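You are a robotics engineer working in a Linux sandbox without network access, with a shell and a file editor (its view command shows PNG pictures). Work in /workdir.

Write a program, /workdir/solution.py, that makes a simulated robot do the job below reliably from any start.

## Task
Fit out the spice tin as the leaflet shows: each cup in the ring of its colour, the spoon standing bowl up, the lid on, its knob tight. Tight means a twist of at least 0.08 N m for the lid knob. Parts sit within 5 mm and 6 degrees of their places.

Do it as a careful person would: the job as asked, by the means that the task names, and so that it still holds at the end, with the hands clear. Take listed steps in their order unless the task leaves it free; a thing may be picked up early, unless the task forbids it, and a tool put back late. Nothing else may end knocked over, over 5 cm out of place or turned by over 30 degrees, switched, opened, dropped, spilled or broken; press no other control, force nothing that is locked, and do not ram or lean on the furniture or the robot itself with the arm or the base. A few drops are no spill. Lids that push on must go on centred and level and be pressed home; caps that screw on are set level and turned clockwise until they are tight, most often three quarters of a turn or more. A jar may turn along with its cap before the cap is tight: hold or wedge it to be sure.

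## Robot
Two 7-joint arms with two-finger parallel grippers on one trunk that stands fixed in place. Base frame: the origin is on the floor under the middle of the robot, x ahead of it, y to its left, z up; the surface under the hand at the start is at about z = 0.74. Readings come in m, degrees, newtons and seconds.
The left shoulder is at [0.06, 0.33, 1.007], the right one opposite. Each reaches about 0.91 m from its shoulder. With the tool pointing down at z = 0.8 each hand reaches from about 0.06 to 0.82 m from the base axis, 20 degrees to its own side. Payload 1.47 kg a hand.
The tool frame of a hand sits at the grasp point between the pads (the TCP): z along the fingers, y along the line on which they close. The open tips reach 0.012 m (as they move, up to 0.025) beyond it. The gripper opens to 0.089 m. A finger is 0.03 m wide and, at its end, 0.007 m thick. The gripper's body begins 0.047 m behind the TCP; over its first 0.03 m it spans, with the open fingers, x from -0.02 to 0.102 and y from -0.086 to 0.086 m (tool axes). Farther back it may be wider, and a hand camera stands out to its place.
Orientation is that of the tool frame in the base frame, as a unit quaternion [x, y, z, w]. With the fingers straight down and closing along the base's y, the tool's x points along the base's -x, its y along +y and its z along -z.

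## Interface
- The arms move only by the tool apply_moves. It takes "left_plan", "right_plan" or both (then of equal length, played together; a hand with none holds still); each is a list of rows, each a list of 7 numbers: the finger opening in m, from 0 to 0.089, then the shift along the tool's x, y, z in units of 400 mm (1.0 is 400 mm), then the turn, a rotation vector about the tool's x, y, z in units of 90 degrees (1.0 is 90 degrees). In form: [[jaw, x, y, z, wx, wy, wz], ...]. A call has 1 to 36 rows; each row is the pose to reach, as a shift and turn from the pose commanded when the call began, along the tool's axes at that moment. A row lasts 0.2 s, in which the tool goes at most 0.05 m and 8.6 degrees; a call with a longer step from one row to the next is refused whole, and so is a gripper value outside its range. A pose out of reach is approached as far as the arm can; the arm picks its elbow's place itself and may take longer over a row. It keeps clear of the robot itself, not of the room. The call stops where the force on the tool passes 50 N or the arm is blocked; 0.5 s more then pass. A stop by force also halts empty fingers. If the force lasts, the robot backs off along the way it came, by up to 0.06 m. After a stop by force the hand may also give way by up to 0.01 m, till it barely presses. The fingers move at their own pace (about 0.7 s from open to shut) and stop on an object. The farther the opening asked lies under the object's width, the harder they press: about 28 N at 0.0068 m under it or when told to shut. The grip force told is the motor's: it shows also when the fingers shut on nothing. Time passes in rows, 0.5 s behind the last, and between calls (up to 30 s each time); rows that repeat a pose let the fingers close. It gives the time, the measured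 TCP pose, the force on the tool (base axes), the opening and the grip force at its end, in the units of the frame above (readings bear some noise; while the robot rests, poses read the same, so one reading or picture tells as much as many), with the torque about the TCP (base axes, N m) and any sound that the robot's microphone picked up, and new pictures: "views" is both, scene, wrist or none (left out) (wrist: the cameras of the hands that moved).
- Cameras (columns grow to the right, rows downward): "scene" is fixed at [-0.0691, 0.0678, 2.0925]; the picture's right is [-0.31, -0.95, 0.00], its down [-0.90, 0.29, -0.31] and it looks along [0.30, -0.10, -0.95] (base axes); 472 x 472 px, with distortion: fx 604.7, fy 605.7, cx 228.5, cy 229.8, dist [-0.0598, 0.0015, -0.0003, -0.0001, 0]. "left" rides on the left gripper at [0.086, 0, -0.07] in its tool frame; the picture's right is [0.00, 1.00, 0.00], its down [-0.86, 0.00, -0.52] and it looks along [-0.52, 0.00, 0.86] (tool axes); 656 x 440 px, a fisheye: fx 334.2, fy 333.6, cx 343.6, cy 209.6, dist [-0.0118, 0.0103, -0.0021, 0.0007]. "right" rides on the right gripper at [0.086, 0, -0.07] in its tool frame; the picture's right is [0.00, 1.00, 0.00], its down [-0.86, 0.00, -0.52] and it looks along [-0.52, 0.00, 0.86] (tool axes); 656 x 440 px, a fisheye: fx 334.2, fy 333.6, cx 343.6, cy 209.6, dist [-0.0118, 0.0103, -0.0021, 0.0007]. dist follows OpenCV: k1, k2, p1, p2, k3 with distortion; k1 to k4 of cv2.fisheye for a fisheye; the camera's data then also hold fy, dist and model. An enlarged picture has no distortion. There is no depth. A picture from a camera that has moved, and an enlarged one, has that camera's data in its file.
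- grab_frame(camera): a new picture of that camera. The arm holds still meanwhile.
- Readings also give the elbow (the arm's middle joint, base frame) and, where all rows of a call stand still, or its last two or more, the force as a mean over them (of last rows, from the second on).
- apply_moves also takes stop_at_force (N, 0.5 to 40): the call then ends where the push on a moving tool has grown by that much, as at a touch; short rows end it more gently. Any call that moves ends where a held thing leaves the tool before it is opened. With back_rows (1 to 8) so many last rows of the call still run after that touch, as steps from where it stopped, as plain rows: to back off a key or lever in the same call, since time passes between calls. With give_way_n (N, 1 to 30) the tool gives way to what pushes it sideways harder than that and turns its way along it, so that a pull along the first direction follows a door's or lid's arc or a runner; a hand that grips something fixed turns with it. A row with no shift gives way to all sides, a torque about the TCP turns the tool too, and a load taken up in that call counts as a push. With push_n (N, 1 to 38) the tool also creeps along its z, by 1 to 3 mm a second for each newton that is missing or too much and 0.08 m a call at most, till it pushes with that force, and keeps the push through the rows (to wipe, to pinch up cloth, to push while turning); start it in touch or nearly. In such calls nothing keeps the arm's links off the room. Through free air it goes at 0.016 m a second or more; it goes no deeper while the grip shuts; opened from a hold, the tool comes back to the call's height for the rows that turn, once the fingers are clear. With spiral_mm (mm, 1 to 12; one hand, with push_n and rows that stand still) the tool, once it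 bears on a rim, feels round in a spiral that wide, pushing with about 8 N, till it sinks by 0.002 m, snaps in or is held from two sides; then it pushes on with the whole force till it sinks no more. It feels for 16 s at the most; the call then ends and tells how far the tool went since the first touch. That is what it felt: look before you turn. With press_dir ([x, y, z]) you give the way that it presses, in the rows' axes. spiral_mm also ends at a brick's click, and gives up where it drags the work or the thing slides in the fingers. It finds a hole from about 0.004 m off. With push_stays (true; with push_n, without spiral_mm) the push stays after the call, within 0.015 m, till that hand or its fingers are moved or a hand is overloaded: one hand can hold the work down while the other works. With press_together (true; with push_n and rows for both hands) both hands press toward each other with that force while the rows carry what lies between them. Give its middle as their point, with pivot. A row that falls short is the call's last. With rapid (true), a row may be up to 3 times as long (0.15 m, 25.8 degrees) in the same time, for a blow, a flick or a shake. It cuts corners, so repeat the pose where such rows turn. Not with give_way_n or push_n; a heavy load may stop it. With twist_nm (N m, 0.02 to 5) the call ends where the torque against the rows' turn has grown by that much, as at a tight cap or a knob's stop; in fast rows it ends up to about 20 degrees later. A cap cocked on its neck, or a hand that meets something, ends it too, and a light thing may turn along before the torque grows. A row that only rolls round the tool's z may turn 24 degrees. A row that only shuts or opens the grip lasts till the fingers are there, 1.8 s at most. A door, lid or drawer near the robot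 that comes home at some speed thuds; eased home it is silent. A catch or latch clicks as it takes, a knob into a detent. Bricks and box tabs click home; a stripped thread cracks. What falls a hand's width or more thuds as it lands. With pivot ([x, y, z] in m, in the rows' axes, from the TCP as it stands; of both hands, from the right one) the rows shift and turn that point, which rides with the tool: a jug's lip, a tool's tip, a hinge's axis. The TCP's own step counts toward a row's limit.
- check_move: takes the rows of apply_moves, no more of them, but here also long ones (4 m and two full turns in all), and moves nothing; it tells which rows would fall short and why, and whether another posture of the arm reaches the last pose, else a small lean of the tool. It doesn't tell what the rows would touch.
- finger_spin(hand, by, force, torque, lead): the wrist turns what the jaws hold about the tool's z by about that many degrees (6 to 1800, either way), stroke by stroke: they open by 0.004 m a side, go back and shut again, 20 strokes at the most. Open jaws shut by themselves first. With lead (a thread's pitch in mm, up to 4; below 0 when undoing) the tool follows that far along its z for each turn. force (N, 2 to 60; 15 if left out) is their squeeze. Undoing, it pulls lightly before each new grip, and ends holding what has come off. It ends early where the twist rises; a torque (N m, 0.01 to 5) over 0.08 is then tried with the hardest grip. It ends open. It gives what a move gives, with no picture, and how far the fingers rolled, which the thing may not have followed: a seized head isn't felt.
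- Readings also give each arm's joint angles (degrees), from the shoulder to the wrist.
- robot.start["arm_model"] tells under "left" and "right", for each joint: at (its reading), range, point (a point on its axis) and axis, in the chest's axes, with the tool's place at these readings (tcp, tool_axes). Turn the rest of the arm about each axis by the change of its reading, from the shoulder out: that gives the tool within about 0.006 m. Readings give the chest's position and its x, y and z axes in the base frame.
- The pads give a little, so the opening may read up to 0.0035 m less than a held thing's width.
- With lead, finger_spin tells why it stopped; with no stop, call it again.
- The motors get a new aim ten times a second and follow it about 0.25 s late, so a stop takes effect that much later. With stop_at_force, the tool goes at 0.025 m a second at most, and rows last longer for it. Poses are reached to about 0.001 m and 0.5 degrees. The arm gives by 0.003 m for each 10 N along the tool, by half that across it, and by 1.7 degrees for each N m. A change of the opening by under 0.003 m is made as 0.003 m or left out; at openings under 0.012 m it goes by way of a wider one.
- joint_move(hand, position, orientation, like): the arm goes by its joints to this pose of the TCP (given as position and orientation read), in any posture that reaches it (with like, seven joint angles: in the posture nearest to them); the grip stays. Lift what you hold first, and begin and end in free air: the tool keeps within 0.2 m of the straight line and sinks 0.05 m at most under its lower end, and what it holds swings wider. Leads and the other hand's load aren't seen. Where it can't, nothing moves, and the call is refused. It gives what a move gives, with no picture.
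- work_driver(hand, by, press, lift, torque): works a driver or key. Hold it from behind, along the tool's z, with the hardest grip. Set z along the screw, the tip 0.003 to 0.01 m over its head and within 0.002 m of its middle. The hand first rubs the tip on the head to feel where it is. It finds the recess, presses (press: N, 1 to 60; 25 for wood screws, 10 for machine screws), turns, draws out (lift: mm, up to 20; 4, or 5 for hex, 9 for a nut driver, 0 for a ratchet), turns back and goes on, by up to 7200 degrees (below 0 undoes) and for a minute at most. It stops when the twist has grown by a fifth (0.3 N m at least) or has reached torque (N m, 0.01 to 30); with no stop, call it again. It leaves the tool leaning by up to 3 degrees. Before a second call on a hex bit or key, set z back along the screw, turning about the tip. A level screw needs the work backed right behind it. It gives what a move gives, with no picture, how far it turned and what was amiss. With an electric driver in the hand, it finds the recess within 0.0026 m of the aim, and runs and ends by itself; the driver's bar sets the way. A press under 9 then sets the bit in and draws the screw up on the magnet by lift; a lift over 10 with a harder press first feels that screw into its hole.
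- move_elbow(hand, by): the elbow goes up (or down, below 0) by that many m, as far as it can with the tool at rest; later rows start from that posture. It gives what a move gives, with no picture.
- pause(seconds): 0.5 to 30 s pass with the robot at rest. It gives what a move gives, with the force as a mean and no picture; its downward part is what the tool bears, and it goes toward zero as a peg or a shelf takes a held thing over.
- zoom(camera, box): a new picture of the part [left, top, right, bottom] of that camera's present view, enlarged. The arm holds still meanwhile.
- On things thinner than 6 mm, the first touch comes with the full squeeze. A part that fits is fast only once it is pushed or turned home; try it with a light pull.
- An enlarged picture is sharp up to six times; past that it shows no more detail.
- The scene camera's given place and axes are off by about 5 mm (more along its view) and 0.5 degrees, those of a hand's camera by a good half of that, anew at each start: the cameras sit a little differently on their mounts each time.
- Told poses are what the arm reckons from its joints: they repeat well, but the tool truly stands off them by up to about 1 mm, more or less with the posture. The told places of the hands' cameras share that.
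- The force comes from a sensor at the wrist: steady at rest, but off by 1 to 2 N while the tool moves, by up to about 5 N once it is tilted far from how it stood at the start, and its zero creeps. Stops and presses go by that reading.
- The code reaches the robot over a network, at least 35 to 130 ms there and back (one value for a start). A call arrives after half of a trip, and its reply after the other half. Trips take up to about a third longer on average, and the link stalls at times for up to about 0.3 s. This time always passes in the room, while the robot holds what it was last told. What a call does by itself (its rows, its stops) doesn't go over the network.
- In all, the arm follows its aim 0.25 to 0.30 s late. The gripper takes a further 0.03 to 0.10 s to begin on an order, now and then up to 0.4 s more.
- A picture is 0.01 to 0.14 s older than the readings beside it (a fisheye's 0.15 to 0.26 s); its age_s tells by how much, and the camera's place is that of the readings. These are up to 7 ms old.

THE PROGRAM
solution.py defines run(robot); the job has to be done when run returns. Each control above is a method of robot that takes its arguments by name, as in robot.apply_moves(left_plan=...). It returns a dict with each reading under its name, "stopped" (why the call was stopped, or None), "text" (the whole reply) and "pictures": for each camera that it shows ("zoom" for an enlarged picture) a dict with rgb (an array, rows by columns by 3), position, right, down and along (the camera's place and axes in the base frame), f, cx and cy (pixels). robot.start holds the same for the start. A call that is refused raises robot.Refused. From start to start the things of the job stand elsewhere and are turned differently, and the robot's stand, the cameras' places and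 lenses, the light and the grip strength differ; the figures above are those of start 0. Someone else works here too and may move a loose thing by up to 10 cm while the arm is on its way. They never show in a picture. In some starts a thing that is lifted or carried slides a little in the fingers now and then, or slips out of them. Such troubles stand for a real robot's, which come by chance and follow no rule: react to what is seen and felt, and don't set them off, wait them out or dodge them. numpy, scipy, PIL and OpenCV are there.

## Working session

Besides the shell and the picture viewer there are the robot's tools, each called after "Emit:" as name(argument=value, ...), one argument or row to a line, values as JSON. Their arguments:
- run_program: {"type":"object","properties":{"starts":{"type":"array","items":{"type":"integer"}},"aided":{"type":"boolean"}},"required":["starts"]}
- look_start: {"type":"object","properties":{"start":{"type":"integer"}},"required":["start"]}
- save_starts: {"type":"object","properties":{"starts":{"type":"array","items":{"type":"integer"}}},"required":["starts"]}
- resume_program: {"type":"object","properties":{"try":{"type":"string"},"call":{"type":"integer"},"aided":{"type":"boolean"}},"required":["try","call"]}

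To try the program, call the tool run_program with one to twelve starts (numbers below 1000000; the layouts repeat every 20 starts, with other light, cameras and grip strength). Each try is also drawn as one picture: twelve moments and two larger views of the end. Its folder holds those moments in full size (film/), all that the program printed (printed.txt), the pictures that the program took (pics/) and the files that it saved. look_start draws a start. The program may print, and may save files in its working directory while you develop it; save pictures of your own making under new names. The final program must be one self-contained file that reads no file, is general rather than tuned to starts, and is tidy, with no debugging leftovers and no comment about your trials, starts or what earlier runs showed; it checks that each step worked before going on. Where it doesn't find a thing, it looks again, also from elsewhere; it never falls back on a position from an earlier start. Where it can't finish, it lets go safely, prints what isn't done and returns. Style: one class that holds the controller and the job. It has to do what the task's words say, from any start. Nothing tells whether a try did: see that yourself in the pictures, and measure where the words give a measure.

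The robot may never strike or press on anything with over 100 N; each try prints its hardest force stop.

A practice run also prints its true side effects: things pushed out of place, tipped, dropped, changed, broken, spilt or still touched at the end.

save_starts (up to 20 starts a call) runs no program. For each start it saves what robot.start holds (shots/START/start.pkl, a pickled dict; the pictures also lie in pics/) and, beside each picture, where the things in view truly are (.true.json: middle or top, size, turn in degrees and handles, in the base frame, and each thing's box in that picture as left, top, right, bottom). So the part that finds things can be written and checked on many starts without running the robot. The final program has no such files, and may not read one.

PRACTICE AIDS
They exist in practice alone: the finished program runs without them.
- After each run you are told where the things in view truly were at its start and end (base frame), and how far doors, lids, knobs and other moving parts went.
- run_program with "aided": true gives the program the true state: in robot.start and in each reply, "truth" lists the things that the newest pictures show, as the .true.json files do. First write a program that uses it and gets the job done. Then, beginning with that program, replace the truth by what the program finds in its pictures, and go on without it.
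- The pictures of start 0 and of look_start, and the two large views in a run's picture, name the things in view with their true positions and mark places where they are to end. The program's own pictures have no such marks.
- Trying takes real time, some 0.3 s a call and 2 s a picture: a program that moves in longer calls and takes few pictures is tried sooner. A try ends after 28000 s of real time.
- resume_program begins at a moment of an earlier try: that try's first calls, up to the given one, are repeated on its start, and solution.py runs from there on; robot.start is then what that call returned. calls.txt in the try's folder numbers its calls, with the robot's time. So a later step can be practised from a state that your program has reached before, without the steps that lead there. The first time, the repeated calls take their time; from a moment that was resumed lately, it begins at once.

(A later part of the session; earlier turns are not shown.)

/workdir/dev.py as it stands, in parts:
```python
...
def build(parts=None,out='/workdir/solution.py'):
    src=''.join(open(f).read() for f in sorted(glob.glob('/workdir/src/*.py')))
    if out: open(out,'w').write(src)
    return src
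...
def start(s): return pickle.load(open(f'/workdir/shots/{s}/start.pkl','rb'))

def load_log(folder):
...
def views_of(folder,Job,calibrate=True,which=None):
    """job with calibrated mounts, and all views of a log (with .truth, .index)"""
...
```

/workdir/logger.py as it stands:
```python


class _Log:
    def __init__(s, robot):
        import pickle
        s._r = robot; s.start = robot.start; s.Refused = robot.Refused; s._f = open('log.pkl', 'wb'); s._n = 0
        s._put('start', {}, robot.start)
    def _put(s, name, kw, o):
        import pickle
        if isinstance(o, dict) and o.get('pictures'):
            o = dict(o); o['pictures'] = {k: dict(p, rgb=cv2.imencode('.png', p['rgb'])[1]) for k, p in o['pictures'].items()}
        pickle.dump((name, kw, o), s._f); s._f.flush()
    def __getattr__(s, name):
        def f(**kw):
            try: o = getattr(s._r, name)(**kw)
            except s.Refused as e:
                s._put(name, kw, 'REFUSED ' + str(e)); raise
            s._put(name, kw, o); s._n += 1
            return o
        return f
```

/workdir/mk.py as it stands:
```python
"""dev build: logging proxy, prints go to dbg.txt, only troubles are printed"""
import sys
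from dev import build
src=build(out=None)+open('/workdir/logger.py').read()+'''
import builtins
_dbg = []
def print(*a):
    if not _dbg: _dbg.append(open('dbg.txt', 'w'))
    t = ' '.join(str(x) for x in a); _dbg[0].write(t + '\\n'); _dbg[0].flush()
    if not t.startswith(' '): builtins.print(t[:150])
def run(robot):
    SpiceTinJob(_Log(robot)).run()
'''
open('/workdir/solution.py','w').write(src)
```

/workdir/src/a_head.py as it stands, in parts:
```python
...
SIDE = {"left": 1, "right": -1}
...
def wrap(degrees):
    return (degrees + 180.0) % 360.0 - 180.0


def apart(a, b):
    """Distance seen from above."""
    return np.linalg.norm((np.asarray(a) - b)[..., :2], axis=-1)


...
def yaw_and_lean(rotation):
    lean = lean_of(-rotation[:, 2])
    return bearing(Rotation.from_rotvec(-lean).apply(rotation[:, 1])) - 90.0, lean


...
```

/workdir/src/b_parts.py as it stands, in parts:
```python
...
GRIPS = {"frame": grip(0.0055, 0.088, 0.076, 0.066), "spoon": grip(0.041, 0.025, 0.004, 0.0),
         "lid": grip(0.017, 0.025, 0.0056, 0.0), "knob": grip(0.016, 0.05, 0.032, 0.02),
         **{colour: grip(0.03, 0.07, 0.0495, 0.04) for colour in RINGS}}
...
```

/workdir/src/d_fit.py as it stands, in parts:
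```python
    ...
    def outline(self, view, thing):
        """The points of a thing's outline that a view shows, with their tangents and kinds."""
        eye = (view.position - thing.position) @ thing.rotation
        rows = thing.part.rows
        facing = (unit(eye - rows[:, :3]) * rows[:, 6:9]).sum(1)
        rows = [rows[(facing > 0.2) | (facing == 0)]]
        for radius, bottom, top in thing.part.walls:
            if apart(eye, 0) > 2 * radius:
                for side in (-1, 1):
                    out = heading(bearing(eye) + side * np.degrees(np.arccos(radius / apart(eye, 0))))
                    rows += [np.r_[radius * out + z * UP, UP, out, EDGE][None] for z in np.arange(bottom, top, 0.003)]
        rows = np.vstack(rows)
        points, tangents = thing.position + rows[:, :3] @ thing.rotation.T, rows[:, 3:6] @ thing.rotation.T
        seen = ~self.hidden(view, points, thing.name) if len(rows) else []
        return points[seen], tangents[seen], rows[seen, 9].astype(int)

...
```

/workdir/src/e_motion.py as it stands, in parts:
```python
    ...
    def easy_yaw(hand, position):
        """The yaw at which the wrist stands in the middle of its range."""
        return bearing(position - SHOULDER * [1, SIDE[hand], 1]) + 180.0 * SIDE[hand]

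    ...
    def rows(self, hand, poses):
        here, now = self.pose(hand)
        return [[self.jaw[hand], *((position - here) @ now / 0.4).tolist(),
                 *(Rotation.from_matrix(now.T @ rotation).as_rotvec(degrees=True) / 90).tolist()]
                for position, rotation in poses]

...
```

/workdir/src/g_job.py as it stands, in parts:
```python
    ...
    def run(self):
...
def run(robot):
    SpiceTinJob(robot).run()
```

```bash
cd /workdir && python3 - <<'E'
s=open('/workdir/src/a_head.py').read()
s=s.replace("np.linalg.norm((np.asarray(a) - b)[..., :2], axis=-1)","np.linalg.norm(np.asarray(a)[..., :2] - np.asarray(b)[..., :2], axis=-1)")
open('/workdir/src/a_head.py','w').write(s)
s=open('/workdir/src/d_fit.py').read()
s=s.replace("apart(eye, 0)","np.hypot(*eye[:2])")
open('/workdir/src/d_fit.py','w').write(s)
E
cat > dry.py <<'E'
"""kinematic dry run: real survey pictures, later fits return their guess"""
from dev import *
exec(build(out=None))
class Mock:
    class Refused(Exception): pass
    def __init__(s,folder):
        log=load_log(folder); s.start=log[0][2]; s.st={k:v for k,v in s.start.items() if k!='pictures'}; s.folder=folder; s.t=0; s.n=0; s.pics=0; s.twist=0
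    def apply_moves(s,**kw):
        h='left' if 'left_plan' in kw else 'right'; rows=np.array(kw[h+'_plan']); assert 1<=len(rows)<=36,len(rows)
        p=np.array(s.st[h+'_position']); R=Rotation.from_quat(s.st[h+'_orientation']).as_matrix()
        d=np.diff(np.vstack([np.zeros(7),rows]),axis=0); assert np.linalg.norm(d[:,1:4],axis=1).max()*.4<=.05
        Rs=Rotation.from_rotvec(np.vstack([np.zeros(3),rows[:,4:]])*np.pi/2); ang=np.degrees((Rs[:-1].inv()*Rs[1:]).magnitude()).max()
        assert ang<=(24 if not rows[:,1:6].any() else 8.6),ang
        assert 0<=rows[-1,0]<=.089
        p=p+R@rows[-1,1:4]*.4; R=R@Rs[-1].as_matrix(); stopped=None; j=s.job
        if 'stop_at_force' in kw and j.held: p=p+[0,0,.004*(j.held.name!='spoon')]
        if 'twist_nm' in kw:
            s.twist+=1; stopped='twist' if s.twist>=7 else None
        s.st[h+'_moment']=[0,0,.2 if kw.get('push_n')==14 else 0]
        s.st[h+'_position']=p.tolist(); s.st[h+'_orientation']=Rotation.from_matrix(R).as_quat().tolist()
        w=[g.width for n,g in GRIPS.items() if g.squeeze==rows[-1,0] and n==s.cur]
        s.st[h+'_finger_gap']=w[0] if w else rows[-1,0]
        ja=list(s.st[h+'_joint angles']); ja[6]=SIDE[h]*wrap(yaw_and_lean(R)[0]-j.easy_yaw(h,p)); s.st[h+'_joint angles']=ja
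        s.st['clock']+=.2*len(rows)+.6; s.n+=1
        return dict(s.st,stopped=stopped)
    def check_move(s,**kw): s.n+=1; return dict(text='every row is in reach')
    def grab_frame(s,camera): s.pics+=1; return dict(pictures={camera:s.start['pictures'][camera]})
    def zoom(s,camera,box): s.pics+=1; assert box[0]>=0 and box[1]>=0 and box[2]<656 and box[3]<440,box; return dict(pictures={'zoom':s.start['pictures'][camera]})
    def joint_move(s,hand,position,orientation,like=None):
        s.st[hand+'_position']=list(position); s.st[hand+'_orientation']=list(orientation); return dict(s.st,stopped=None)
class Dry(SpiceTinJob):
    real=False
    def take_stock(s,views,*a,**k):
        jj,vs=views_of(s.robot.folder,SpiceTinJob); s.mount=jj.mount; s.real=True; super().take_stock(vs[2:12],*a,**k); s.real=False
    def calibrate(s,v): return 1
    def fit(s,g,views,*a,**k):
        t=super().fit(g,views,*a,**k)
        if s.real: return t
        t=SimpleNamespace(**vars(g)); t.score=t.seen=1; return t
    def band_misfits(s,c,v): return super().band_misfits(c,v) if s.real else np.zeros(7)
    def take(s,name,*a,**k): s.robot.cur=name; return super().take(name,*a,**k)
    def debug(s,*a): pass
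import builtins
def print(*a):
    t=' '.join(map(str,a))
    if not t.startswith('   '): builtins.print(t,end=' |')
for f in sys.argv[1:]:
    m=Mock(f'runs/013_start{f}'); m.cur=None; j=m.job=Dry(m); j.run(); builtins.print('\n',f,m.st['clock'],m.n,m.pics)
E
python3 dry.py 104 107 112
```

```text
  way yellow left 0.2 60 30 False |  way orange left 0.1 -120 -150 False |  way white left 0.0 90 90 False |  way red right 0.7 -45 -30 False |  way brown right 0.0 -75 -90 False |  way black right 0.0 -30 -30 False |  way green right 1.5 -150 -150 False |The spice tin is fitted out. |
 104 416.9999999999995 222 66
  way yellow right 0.9 -240 120 False |  way orange right 0.0 -150 -150 False |  way white left 2.0 90 90 False |  way red right 2.7 -60 -30 False |  way brown right 0.3 -90 -90 False |  way black right 0.1 -210 150 False |  way green right 2.7 -150 -150 False |The spice tin is fitted out. |
 107 409.19999999999953 221 66
  way yellow right 1.5 -240 120 False |  way orange left 1.4 -120 -150 False |  way white left 0.9 90 90 False |  way red right 3.0 -30 -30 False |  way brown right 0.9 -75 -90 False |  way black left 0.8 -210 150 False |  way green right 3.7 -150 -150 False |The spice tin is fitted out. |
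 112 424.79999999999944 223 66
```

```bash
cd /workdir && python3 mk.py
```

```text
(no output)
```

Emit:
run_program(
  starts=[0,104,107],
  aided=true,
)

```text
start 0: the program ran to its end; ended at 436 s after 284 calls; force stops 0; side effects: none; picture: runs/016_start0/film.png
truly, at the start (base frame, m): cup frame middle [0.456, 0.18, 0.757], turned -90.0 degrees; turmeric cup middle [0.253, -0.25, 0.771], turned 149.0 degrees; chilli cup middle [0.301, 0.078, 0.771], turned -93.0 degrees; cardamom cup middle [0.285, -0.39, 0.771], turned 126.0 degrees; salt cup middle [0.261, 0.246, 0.771], turned 64.0 degrees; peppercorn cup middle [0.277, -0.045, 0.771], turned -178.0 degrees; masala cup middle [0.282, 0.16, 0.771], turned 97.0 degrees; clove cup middle [0.276, -0.154, 0.771], turned 74.0 degrees; spice spoon middle [0.361, -0.185, 0.777], turned -90.0 degrees; spice tin lid middle [0.449, -0.317, 0.763], turned -176.0 degrees; lid knob middle [0.361, 0.068, 0.763], turned -90.0 degrees; spice tin middle [0.456, -0.06, 0.78], turned -90.0 degrees; spice board middle [0.406, -0.06, 0.751], turned -90.0 degrees; yellow napkin middle [0.576, 0.465, 0.756], its own corners [[0.617, 0.5, 0.741], [0.66, 0.397, 0.75], [0.583, 0.336, 0.741], [0.444, 0.572, 0.741]], 34% lying open; spice tin leaflet middle [0.73, -0.104, 0.873], turned -99.0 degrees
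truly, at the end (base frame, m): cup frame middle [0.457, -0.06, 0.76], turned -90.0 degrees; turmeric cup middle [0.457, -0.061, 0.774], turned 150.0 degrees; chilli cup middle [0.508, -0.091, 0.774], turned -99.0 degrees; cardamom cup middle [0.509, -0.031, 0.774], turned 126.0 degrees; salt cup middle [0.457, -0.001, 0.774], turned 64.0 degrees; peppercorn cup middle [0.404, -0.03, 0.774], turned -164.0 degrees; masala cup middle [0.404, -0.09, 0.774], turned 50.0 degrees; clove cup middle [0.456, -0.121, 0.774], turned 74.0 degrees; spice spoon middle [0.439, 0.105, 0.777], turned -30.0 degrees; spice tin lid middle [0.449, -0.317, 0.763], turned -176.0 degrees; lid knob middle [0.361, 0.068, 0.763], turned -90.0 degrees; yellow napkin middle [0.576, 0.465, 0.756], its own corners [[0.617, 0.5, 0.741], [0.66, 0.397, 0.75], [0.583, 0.336, 0.741], [0.444, 0.572, 0.741]], 34% lying open
TROUBLE spoon: it doesn't go down into its socket 280.7
TROUBLE spoon: spoon is not where it was 342.2
TROUBLE spoon: spoon is not where it was 390.2
Not done: spoon, lid, knob

start 104: the program ran to its end; ended at 619 s after 428 calls; force stops 0; side effects: none; picture: runs/016_start104/film.png
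truly, at the start (base frame, m): cup frame middle [0.456, 0.23, 0.757], turned -90.0 degrees; turmeric cup middle [0.257, -0.191, 0.771], turned -124.0 degrees; chilli cup middle [0.294, 0.078, 0.771], turned -90.0 degrees; cardamom cup middle [0.256, -0.293, 0.771], turned -146.0 degrees; salt cup middle [0.242, 0.327, 0.769], turned -56.0 degrees; peppercorn cup middle [0.294, -0.01, 0.771], turned -90.0 degrees; masala cup middle [0.273, 0.163, 0.771], turned 57.0 degrees; clove cup middle [0.294, -0.098, 0.771], turned -90.0 degrees; spice spoon middle [0.361, -0.135, 0.777], turned -90.0 degrees; spice tin lid middle [0.456, -0.255, 0.763], turned -90.0 degrees; lid knob middle [0.361, 0.118, 0.763], turned -90.0 degrees; spice tin middle [0.456, -0.01, 0.78], turned -90.0 degrees; spice board middle [0.406, -0.01, 0.751], turned -90.0 degrees; yellow napkin middle [0.576, 0.515, 0.756], its own corners [[0.616, 0.55, 0.741], [0.66, 0.447, 0.75], [0.582, 0.386, 0.741], [0.443, 0.623, 0.741]], 34% lying open; spice tin leaflet middle [0.755, -0.029, 0.873], turned -87.0 degrees
truly, at the end (base frame, m): cup frame middle [0.455, -0.011, 0.76], turned -90.0 degrees; turmeric cup middle [0.455, -0.011, 0.774], turned -154.0 degrees; chilli cup middle [0.506, -0.041, 0.774], turned -61.0 degrees; cardamom cup middle [0.507, 0.02, 0.774], turned -146.0 degrees; salt cup middle [0.455, 0.049, 0.774], turned -113.0 degrees; peppercorn cup middle [0.402, 0.019, 0.774], turned -90.0 degrees; masala cup middle [0.402, -0.041, 0.774], turned 101.0 degrees; clove cup middle [0.455, -0.07, 0.774], turned -105.0 degrees; spice tin lid middle [0.457, -0.009, 0.813], turned -89.0 degrees; lid knob middle [0.361, 0.118, 0.763], turned -90.0 degrees; yellow napkin middle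 [0.576, 0.515, 0.756], its own corners [[0.616, 0.55, 0.741], [0.66, 0.447, 0.75], [0.582, 0.386, 0.741], [0.443, 0.623, 0.741]], 34% lying open
TROUBLE white: the left arm fell short 148.9
TROUBLE white: the left arm fell short 195.8
TROUBLE knob: knob is not where it was 467.6
TROUBLE knob: knob is not where it was 520.3
TROUBLE knob: knob is not where it was 573.4
Not done: knob

start 107: the program ran to its end; ended at 467 s after 295 calls; force stops 0; side effects: none; picture: runs/016_start107/film.png
truly, at the start (base frame, m): cup frame middle [0.578, 0.157, 0.757], turned 87.0 degrees; turmeric cup middle [0.414, -0.329, 0.771], turned 122.0 degrees; chilli cup middle [0.444, -0.022, 0.771], turned -90.0 degrees; cardamom cup middle [0.439, -0.443, 0.771], turned 105.0 degrees; salt cup middle [0.417, 0.191, 0.771], turned 140.0 degrees; peppercorn cup middle [0.409, -0.112, 0.771], turned 162.0 degrees; masala cup middle [0.425, 0.071, 0.771], turned -11.0 degrees; clove cup middle [0.406, -0.208, 0.771], turned -149.0 degrees; spice spoon middle [0.511, -0.235, 0.777], turned -90.0 degrees; spice tin lid middle [0.606, -0.355, 0.763], turned -90.0 degrees; lid knob middle [0.511, 0.018, 0.763], turned -90.0 degrees; spice board middle [0.556, -0.11, 0.751], turned -90.0 degrees; spice tin middle [0.606, -0.11, 0.78], turned -90.0 degrees
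truly, at the end (base frame, m): cup frame middle [0.609, -0.11, 0.76], turned -90.0 degrees; turmeric cup middle [0.608, -0.11, 0.774], turned 122.0 degrees; chilli cup middle [0.66, -0.139, 0.774], turned -60.0 degrees; cardamom cup middle [0.662, -0.08, 0.774], turned 105.0 degrees; salt cup middle [0.609, -0.05, 0.774], turned 140.0 degrees; peppercorn cup middle [0.557, -0.08, 0.774], turned 163.0 degrees; masala cup middle [0.556, -0.14, 0.774], turned -13.0 degrees; clove cup middle [0.608, -0.169, 0.774], turned -149.0 degrees; spice spoon middle [0.57, -0.175, 0.78], turned -90.0 degrees; spice tin lid middle [0.608, -0.109, 0.813], turned -88.0 degrees; lid knob middle [0.608, -0.109, 0.829], turned 106.0 degrees
The spice tin is fitted out.
```

```bash
cd /workdir; cat runs/016_start0/dbg.txt | cut -c1-170 | sed 's/  */ /g' | head -150
```

```text
 fit frame 57s [-0.2 -0.3 0. ] tilt 0.0 score 0.73 seen 1.00
 fit frame 60s [-0.1 0.1 0. ] tilt 0.0 score 0.76 seen 0.72
 fit frame 67s [0.7 1.1 0.4] tilt 0.7 score 0.68 seen 0.64
 fit tin 67s [-0.2 -1.2 0. ] tilt 0.0 score 0.44 seen 0.81
 frame short 0.0002719902876821001
 fit frame 78s [-0.2 -0.2 0. ] tilt 0.0 score 0.76 seen 1.00
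 way yellow right 0.3 -240 120 False
 fit yellow 88s [ 0.1 -0.7 0. ] tilt 0.0 score 0.74 seen 0.60
 hue yellow [ 1.1 6.3 10.7 10.6 8.3 10. 8.1]
 fit yellow 91s [-0.3 0. 0. ] tilt 0.0 score 0.75 seen 0.63
 hue yellow [ 1. 6.4 10.6 10.7 8.3 9.9 7.8]
 fit yellow 96s [-0.5 0.4 -0.1] tilt 0.6 score 0.71 seen 0.46
 fit yellow 99s [ 0.8 -0.8 0.8] tilt 0.5 score 0.62 seen 0.47
 fit frame 99s [0.5 0.4 0. ] tilt 0.0 score 0.76 seen 0.73
 held [ 0.1 -0. 52.7] [-0. -0.1]
 cup short 0.0008 [0.2, 0.1, 0.9]
 fit yellow 108s [0.1 0.6 0. ] tilt 0.0 score 0.62 seen 0.59
 way orange right 0.1 -105 -150 False
 fit orange 113s [-0. 0.5 0. ] tilt 0.0 score 0.65 seen 0.59
 hue orange [ 5.6 2.6 9.9 6.2 6.9 9.8 10.2]
 fit orange 117s [ 0.3 -0.5 0. ] tilt 0.0 score 0.68 seen 0.62
 hue orange [ 5.3 3.2 10.3 6.8 7.5 10.3 10.4]
 fit orange 122s [-0.7 -0.2 -0.5] tilt 0.7 score 0.75 seen 0.43
 fit orange 125s [ 0.5 -0.6 1.2] tilt 1.3 score 0.69 seen 0.42
 fit frame 125s [-0. 0.4 0. ] tilt 0.0 score 0.73 seen 0.64
 held [ 5.3 0. 53. ] [ 1. -0.2]
 cup short 0.0007 [0.1, 0.5, -0.3]
 fit orange 134s [-1.3 -0.1 0. ] tilt 0.0 score 0.81 seen 0.56
 way white left 0.3 90 90 False
 fit white 140s [-0.9 -0.5 0. ] tilt 0.0 score 0.73 seen 0.59
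 hue white [10.8 8. 0.5 9.1 4.2 4.1 5.6]
 fit white 144s [0.5 0.2 0. ] tilt 0.0 score 0.56 seen 0.62
 hue white [10.7 7.8 0.6 8.9 4. 3.9 5.6]
 fit white 149s [ 0.3 -0.5 1.2] tilt 0.6 score 0.76 seen 0.43
 fit white 152s [ 0.3 -0. 0.1] tilt 0.5 score 0.67 seen 0.43
 fit frame 152s [-0.6 -0.3 0. ] tilt 0.0 score 0.63 seen 0.55
 held [ 6.4 -0.6 52.1] [0.3 0.6]
 cup short 0.0009 [-0.4, 0.3, 0.4]
 fit white 161s [-0.1 0.4 0. ] tilt 0.0 score 0.73 seen 0.56
 way red right 0.9 -30 -30 False
 fit red 170s [0.6 0.2 0. ] tilt 0.0 score 0.71 seen 0.59
 hue red [11.8 5.5 11. 2.8 8.2 11. 13.9]
 fit red 173s [-0.1 -0.2 0. ] tilt 0.0 score 0.63 seen 0.62
 hue red [12.4 6.1 11.8 3.2 8.9 11.7 14.7]
 fit red 178s [ 0.4 -0. -0.8] tilt 0.0 score 0.72 seen 0.47
 fit red 181s [ 0.1 -0.2 -0.4] tilt 0.3 score 0.70 seen 0.44
 fit frame 181s [0.4 0.4 0. ] tilt 0.0 score 0.74 seen 0.56
 held [ 6.2 0. 54.9] [-0.1 0.2]
 cup short -0.0011 [0.8, 0.6, 0.9]
 fit red 190s [-1.2 0.1 0. ] tilt 0.0 score 0.70 seen 0.55
 way brown right 0.0 -90 -90 False
 fit brown 194s [0.7 0. 0. ] tilt 0.0 score 0.74 seen 0.59
 hue brown [8.2 3.6 4.8 5.3 2. 4.8 7.1]
 fit brown 197s [ 0.1 -0.3 0. ] tilt 0.0 score 0.71 seen 0.63
 hue brown [8.2 3.6 4.9 5.3 1.6 4.5 7. ]
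 fit brown 202s [-0.3 -1.1 -1.1] tilt 0.6 score 0.74 seen 0.42
 fit brown 205s [0.4 0.2 0.1] tilt 1.0 score 0.72 seen 0.43
 fit frame 205s [-1.2 -0.1 0. ] tilt 0.0 score 0.70 seen 0.54
 held [ 5.3 0.2 53.8] [-0.1 -0.5]
 cup short -0.0005 [0.5, 0.2, 0.8]
 fit brown 214s [0.2 0.5 0. ] tilt 0.0 score 0.66 seen 0.56
 way black right 0.0 -45 -30 False
 fit black 216s [ 0.6 -0.3 0. ] tilt 0.0 score 0.79 seen 0.62
 hue black [11.3 8.8 2.8 9.9 4.2 1.8 5.2]
 fit black 220s [ 0. -0.1 0. ] tilt 0.0 score 0.67 seen 0.63
 hue black [11.4 8.8 2.8 9.8 4.1 1.7 5.4]
 fit black 225s [ 0.5 -0.7 -1. ] tilt 0.5 score 0.67 seen 0.44
 fit black 227s [-0.3 0.2 0.2] tilt 0.4 score 0.67 seen 0.43
 fit frame 227s [ 0.1 -0. 0. ] tilt 0.0 score 0.65 seen 0.18
 held [-7.2 -0.1 54.4] [0.4 0.2]
 cup short -0.001 [0.7, 0.4, 0.9]
 fit black 236s [-0.6 0.4 0. ] tilt 0.0 score 0.74 seen 0.46
 way green right 1.2 -150 -151 False
 fit green 241s [ 0. -0.7 0. ] tilt 0.0 score 0.79 seen 0.62
 hue green [ 8.2 9. 5.4 12. 6.2 5.4 0.6]
 fit green 245s [-0.3 -0.7 0. ] tilt 0.0 score 0.66 seen 0.63
 hue green [ 8.2 9.3 5.8 12.3 6.5 5.6 0.8]
 fit green 250s [ 0.2 -0.4 1.1] tilt 1.4 score 0.66 seen 0.43
 fit green 254s [-0.5 0.8 -1.4] tilt 1.8 score 0.68 seen 0.45
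 fit frame 254s [0.3 0.5 0. ] tilt 0.0 score 0.70 seen 0.17
 held [-6.8 -0.5 53.7] [-0.1 0.4]
 cup short 0.0 [0.3, 0.7, 0.9]
 fit green 263s [0.5 0. 0. ] tilt 0.0 score 0.83 seen 0.46
 fit socket 266s [ 0.7 -0.6 0. ] tilt 0.0 score 0.59 seen 1.00
 fit frame 266s [-0.4 -0.3 0. ] tilt 0.0 score 0.61 seen 0.25
 fit holder 268s [ 0.1 -0.5 0. ] tilt 0.0 score 0.65 seen 0.91
 fit spoon 268s [-0.4 0.8 0. ] tilt 0.0 score 0.31 seen 1.45
 fit holder 271s [ 0.2 -0.5 0. ] tilt 0.0 score 0.68 seen 0.93
 fit spoon 271s [-0.6 -4.1 0. ] tilt 0.0 score 0.35 seen 1.45
 fit frame 277s [1. 0.2 0. ] tilt 0.0 score 0.63 seen 0.54
 spoon short 0.0027987501365586143 [0.5, 0.3, 0.1]
TROUBLE spoon: it doesn't go down into its socket 280.7
 fit socket 340s [ 0.5 -1.1 0. ] tilt 0.0 score 0.61 seen 1.00
 fit frame 340s [-0.7 -1.3 0. ] tilt 0.0 score 0.66 seen 0.26
 fit holder 342s [ 0.5 -0.8 0. ] tilt 0.0 score 0.72 seen 0.91
 fit spoon 342s [-0.2 -0.7 0. ] tilt 0.0 score 0.02 seen 1.45
TROUBLE spoon: spoon is not where it was 342.2
 fit socket 388s [1. 0.2 0. ] tilt 0.0 score 0.62 seen 1.00
 fit frame 388s [ 0.2 -0.2 0. ] tilt 0.0 score 0.58 seen 0.25
 fit holder 390s [ 0.9 -0.8 0. ] tilt 0.0 score 0.70 seen 0.91
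 fit spoon 390s [ 0.1 -0.1 0. ] tilt 0.0 score 0.01 seen 1.45
TROUBLE spoon: spoon is not where it was 390.2
Not done: spoon, lid, knob
```

```bash
cd /workdir && for s in 104 107; do echo == $s; grep -v "hue\|fit \(yel\|ora\|red\|bro\|bla\|gre\)" runs/016_start$s/dbg.txt | cut -c1-170 | sed 's/  */ /g' | sed -n '/way white/,$p' | grep -v "fit frame [12]"; done; python3 - <<'E'
from dev import *
log=load_log('runs/016_start0')
for i,(n,k,o) in enumerate(log):
    if isinstance(o,dict) and 274<o.get('clock',0)<283: print(i,n,{a:b for a,b in k.items() if 'plan' not in a},o['clock'],o['right_position'],o['right_ft_force'],o['right_finger_gap'],o['stopped'])
E
```

```text
== 104
 way white left 0.0 90 90 False
TROUBLE white: the left arm fell short 148.9
 way white left 0.3 90 90 False
TROUBLE white: the left arm fell short 195.8
 way white right 7.2 -166 -90 True
 fit white 246s [-1.3 0.3 -3.2] tilt 21.8 score 0.76 seen 0.67
 fit white 249s [-0.1 -0.1 0.4] tilt 22.1 score 0.62 seen 0.67
 fit white 255s [-0.5 -0.3 -0.5] tilt 22.2 score 0.59 seen 0.45
 way white left 0.3 90 90 False
 fit white 274s [ 1.4 -1.3 0. ] tilt 0.0 score 0.73 seen 0.59
 fit white 278s [0. 0.1 0. ] tilt 0.0 score 0.64 seen 0.62
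 fit white 283s [ 0.2 -0.6 1.1] tilt 0.3 score 0.77 seen 0.44
 fit white 286s [0.1 0. 0. ] tilt 0.4 score 0.74 seen 0.43
 held [ 5.8 -0.3 52.4] [0.8 0.3]
 cup short 0.0015 [-0.3, 0.0, 0.6]
 fit white 296s [-0.5 -0.4 0. ] tilt 0.0 score 0.71 seen 0.56
 way red right 0.7 -60 -30 False
 fit frame 316s [-0.8 0. 0. ] tilt 0.0 score 0.77 seen 0.57
 held [ 3.9 -0.3 54.5] [0.3 0.5]
 cup short -0.0017 [-0.3, -0.5, 0.0]
 way brown right 0.0 -75 -90 False
 fit frame 340s [-0.3 0.4 0. ] tilt 0.0 score 0.65 seen 0.53
 held [ 4.8 0.1 54.4] [ 0.3 -0.3]
 cup short -0.0012 [0.4, 0.0, -0.4]
 way black right 0.0 -30 -30 False
 fit frame 364s [-0.5 -0.2 0. ] tilt 0.0 score 0.69 seen 0.19
 held [-7.6 0.6 55.2] [ 0.3 -0.7]
 cup short -0.0012 [0.0, 0.2, -0.3]
 way green right 1.4 -150 -150 False
 fit frame 390s [0.7 0.4 0. ] tilt 0.0 score 0.72 seen 0.18
 held [-7.9 -0.3 53.9] [-0.2 0.3]
 cup short -0.0005 [0.0, 0.0, -0.6]
 fit socket 408s [0. 0.3 0. ] tilt 0.0 score 0.47 seen 1.00
 fit frame 408s [ 0.4 -0.2 0. ] tilt 0.0 score 0.64 seen 0.59
 fit holder 411s [0.8 0.1 0. ] tilt 0.0 score 0.65 seen 0.91
 fit spoon 411s [-0. 1.2 0. ] tilt 0.0 score 0.40 seen 1.45
 fit holder 414s [-0.2 -0.1 0. ] tilt 0.0 score 0.57 seen 0.92
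 fit spoon 414s [-0.4 0.1 0. ] tilt 0.0 score 0.25 seen 1.45
 fit frame 420s [-0.1 -0. 0. ] tilt 0.0 score 0.63 seen 0.38
 spoon short -0.003896212405381294 [0.4, -0.3, 0.4]
 fit spoon 429s [-0.2 3. 0. ] tilt 0.0 score 0.30 seen 1.45
 fit tin 438s [-0.2 0.2 0. ] tilt 0.0 score 0.79 seen 0.83
 fit frame 438s [-1.1 0. 0. ] tilt 0.0 score 0.64 seen 0.58
 fit lid 441s [ 0.3 -0.7 0. ] tilt 0.0 score 0.74 seen 0.85
 fit lid 444s [ 0.1 -0.4 0. ] tilt 0.0 score 0.78 seen 0.67
 fit lid 451s [-0.1 -0. -0. ] tilt 0.9 score 0.82 seen 0.67
 fit tin 451s [ 0.1 -0. 0. ] tilt 0.0 score 0.37 seen 0.78
 fit frame 451s [0.2 0.2 0. ] tilt 0.0 score 0.47 seen 0.52
 lid short -0.00013450927388303224 [-0.6, 0.5, -0.4]
 pressed [0.4565, -0.0088, 0.8409] [-3.5, -2.7, 12.9]
 fit lid 461s [ 1.3 0.8 -0.2] tilt 0.1 score 0.79 seen 0.97
 fit knob 464s [-1. 0.8 0. ] tilt 0.0 score 0.30 seen 0.79
 fit knob 468s [-0.1 0.3 0. ] tilt 0.0 score 0.20 seen 0.82
TROUBLE knob: knob is not where it was 467.6
 fit knob 517s [-1.1 0.7 0. ] tilt 0.0 score 0.31 seen 0.79
 fit knob 520s [-0. 0.1 0. ] tilt 0.0 score 0.18 seen 0.82
TROUBLE knob: knob is not where it was 520.3
 fit knob 570s [-0.9 0.3 0. ] tilt 0.0 score 0.31 seen 0.79
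 fit knob 573s [-0. 0.3 0. ] tilt 0.0 score 0.19 seen 0.82
TROUBLE knob: knob is not where it was 573.4
Not done: knob
== 107
 way white left 2.0 90 90 False
 fit white 145s [0.4 0.1 0. ] tilt 0.0 score 0.66 seen 0.60
 fit white 149s [0.5 0.3 0. ] tilt 0.0 score 0.52 seen 0.62
 fit white 154s [ 0.2 -0.5 1.3] tilt 0.4 score 0.80 seen 0.42
 fit white 157s [ 0.2 -0. 0.1] tilt 0.2 score 0.79 seen 0.42
 held [ 6.6 -0.2 51.6] [0.1 0. ]
 cup short 0.0017 [0.5, -0.2, 0.6]
 fit white 166s [0.4 0.1 0. ] tilt 0.0 score 0.72 seen 0.56
 way red right 2.7 -60 -30 False
 held [ 4.5 -0.6 54.9] [0.6 0.9]
 cup short -0.0016 [0.5, 0.1, -0.1]
 way brown right 0.3 -90 -90 False
 held [ 4.9 0.3 54.1] [ 0.7 -0.7]
 cup short -0.0003 [0.6, 0.3, 0.0]
 way black right 0.1 -210 150 False
 held [ 5.2 -0.2 53.4] [-0.3 0.3]
 cup short -0.0008 [0.2, 0.6, 0.2]
 way green right 2.7 -150 -150 False
 held [-7. -0. 53.7] [-0.1 -0.1]
 cup short -0.0004 [0.5, 0.2, 0.5]
 fit socket 274s [0.4 0.1 0. ] tilt 0.0 score 0.55 seen 1.00
 fit holder 275s [-0.5 -0.7 0. ] tilt 0.0 score 0.62 seen 0.91
 fit spoon 275s [-0.4 2.2 0. ] tilt 0.0 score 0.37 seen 1.45
 fit holder 278s [0.2 0.1 0. ] tilt 0.0 score 0.50 seen 0.92
 fit spoon 278s [-0.4 -0.1 0. ] tilt 0.0 score 0.37 seen 1.45
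 spoon short -0.0039000005419908 [0.2, 0.0, -0.1]
 fit spoon 294s [-0.1 -0.8 0. ] tilt 0.0 score 0.50 seen 1.45
 fit tin 301s [-0.7 -0.3 0. ] tilt 0.0 score 0.69 seen 0.83
 fit frame 301s [ 0.5 -0.1 0. ] tilt 0.0 score 0.59 seen 0.61
 fit lid 304s [-0.1 -1.1 0. ] tilt 0.0 score 0.73 seen 0.84
 fit lid 307s [ 0. -0.1 0. ] tilt 0.0 score 0.79 seen 0.60
 fit lid 314s [-0.1 -0.1 0.1] tilt 0.2 score 0.77 seen 0.65
 fit tin 314s [0.1 0.2 0. ] tilt 0.0 score 0.30 seen 0.74
 fit frame 314s [-0.4 -0.5 0. ] tilt 0.0 score 0.44 seen 0.52
 lid short 0.000246167560698618 [0.3, -0.1, 0.3]
 pressed [0.6071, -0.109, 0.841] [-3.7, -1.8, 12.6]
 fit lid 324s [ 1.6 1.1 -0.6] tilt 0.0 score 0.80 seen 0.96
 fit knob 327s [-0.4 0.3 0. ] tilt 0.0 score 0.34 seen 0.79
 fit knob 330s [0.2 0.1 0. ] tilt 0.0 score 0.25 seen 0.82
 fit lid 342s [ 0. -0.2 0. ] tilt 0.0 score 0.77 seen 0.83
 fit knob 342s [ 0.5 0.2 -0.3] tilt 0.3 score 0.17 seen 0.51
 knob short -0.0004003201153263136 [0.5, 0.3, 0.6]
 stroke 210 [0.6075, -0.1083, 0.8593] [-4.0, -0.4, 9.3] [0.09, 0.01, 0.02] None
 stroke 420 [0.6076, -0.1093, 0.8592] [-4.7, -1.9, 10.2] [-0.08, 0.2, 0.02] None
 stroke 630 [0.6076, -0.109, 0.8582] [-2.0, -0.4, 9.0] [-0.06, 0.22, 0.03] None
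 stroke 715 [0.6073, -0.1098, 0.8584] [-0.1, 0.0, 0.4] [0.01, -0.02, 0.01] stopped in row 10 (right hand): the torque grew by the amount asked; the commanded pose is no
 stroke 925 [0.608, -0.1099, 0.8578] [-3.0, -2.0, 9.1] [-0.05, 0.18, 0.02] None
 stroke 1135 [0.6081, -0.1098, 0.8567] [-3.3, -0.5, 9.3] [-0.03, 0.12, 0.02] None
 stroke 1346 [0.6085, -0.111, 0.8566] [-4.1, -3.5, 11.6] [-0.01, 0.28, 0.01] None
 stroke 1425 [0.6079, -0.1096, 0.8564] [-0.6, -0.5, 0.7] [0.08, 0.02, -0.05] stopped in row 10 (right hand): the torque grew by the amount asked; the commanded pose is 
 twist 0.1 [-6.6, -3.6, 13.2]
 twist 0.12 [-4.4, -2.4, 12.1]
 twist 0.15 [-5.6, -2.6, 13.4]
 fit knob 464s [ 2.1 -2.8 -3.5] tilt 0.0 score 0.47 seen 0.81
The spice tin is fitted out.
191 apply_moves {} 275.0 [0.3603, -0.1766, 0.8902] [0.7, 0.5, 0.3] 0.004 None
192 apply_moves {} 277.2 [0.4191, -0.1178, 0.8892] [0.3, 0.5, 0.4] 0.004 None
195 apply_moves {} 278.8 [0.4175, -0.1172, 0.8462] [0.5, 0.1, 0.1] 0.004 None
196 apply_moves {'stop_at_force': 2.0} 280.7 [0.4179, -0.1173, 0.8293] [0.5, 0.3, 0.1] 0.004 stopped in row 6 (right hand): the force on the tool changed by as much as was asked; the commanded pose now lies on the row's line, as far along as the tool got
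197 apply_moves {} 282.4 [0.4185, -0.1173, 0.8897] [0.6, 0.5, -0.1] 0.004 None
```

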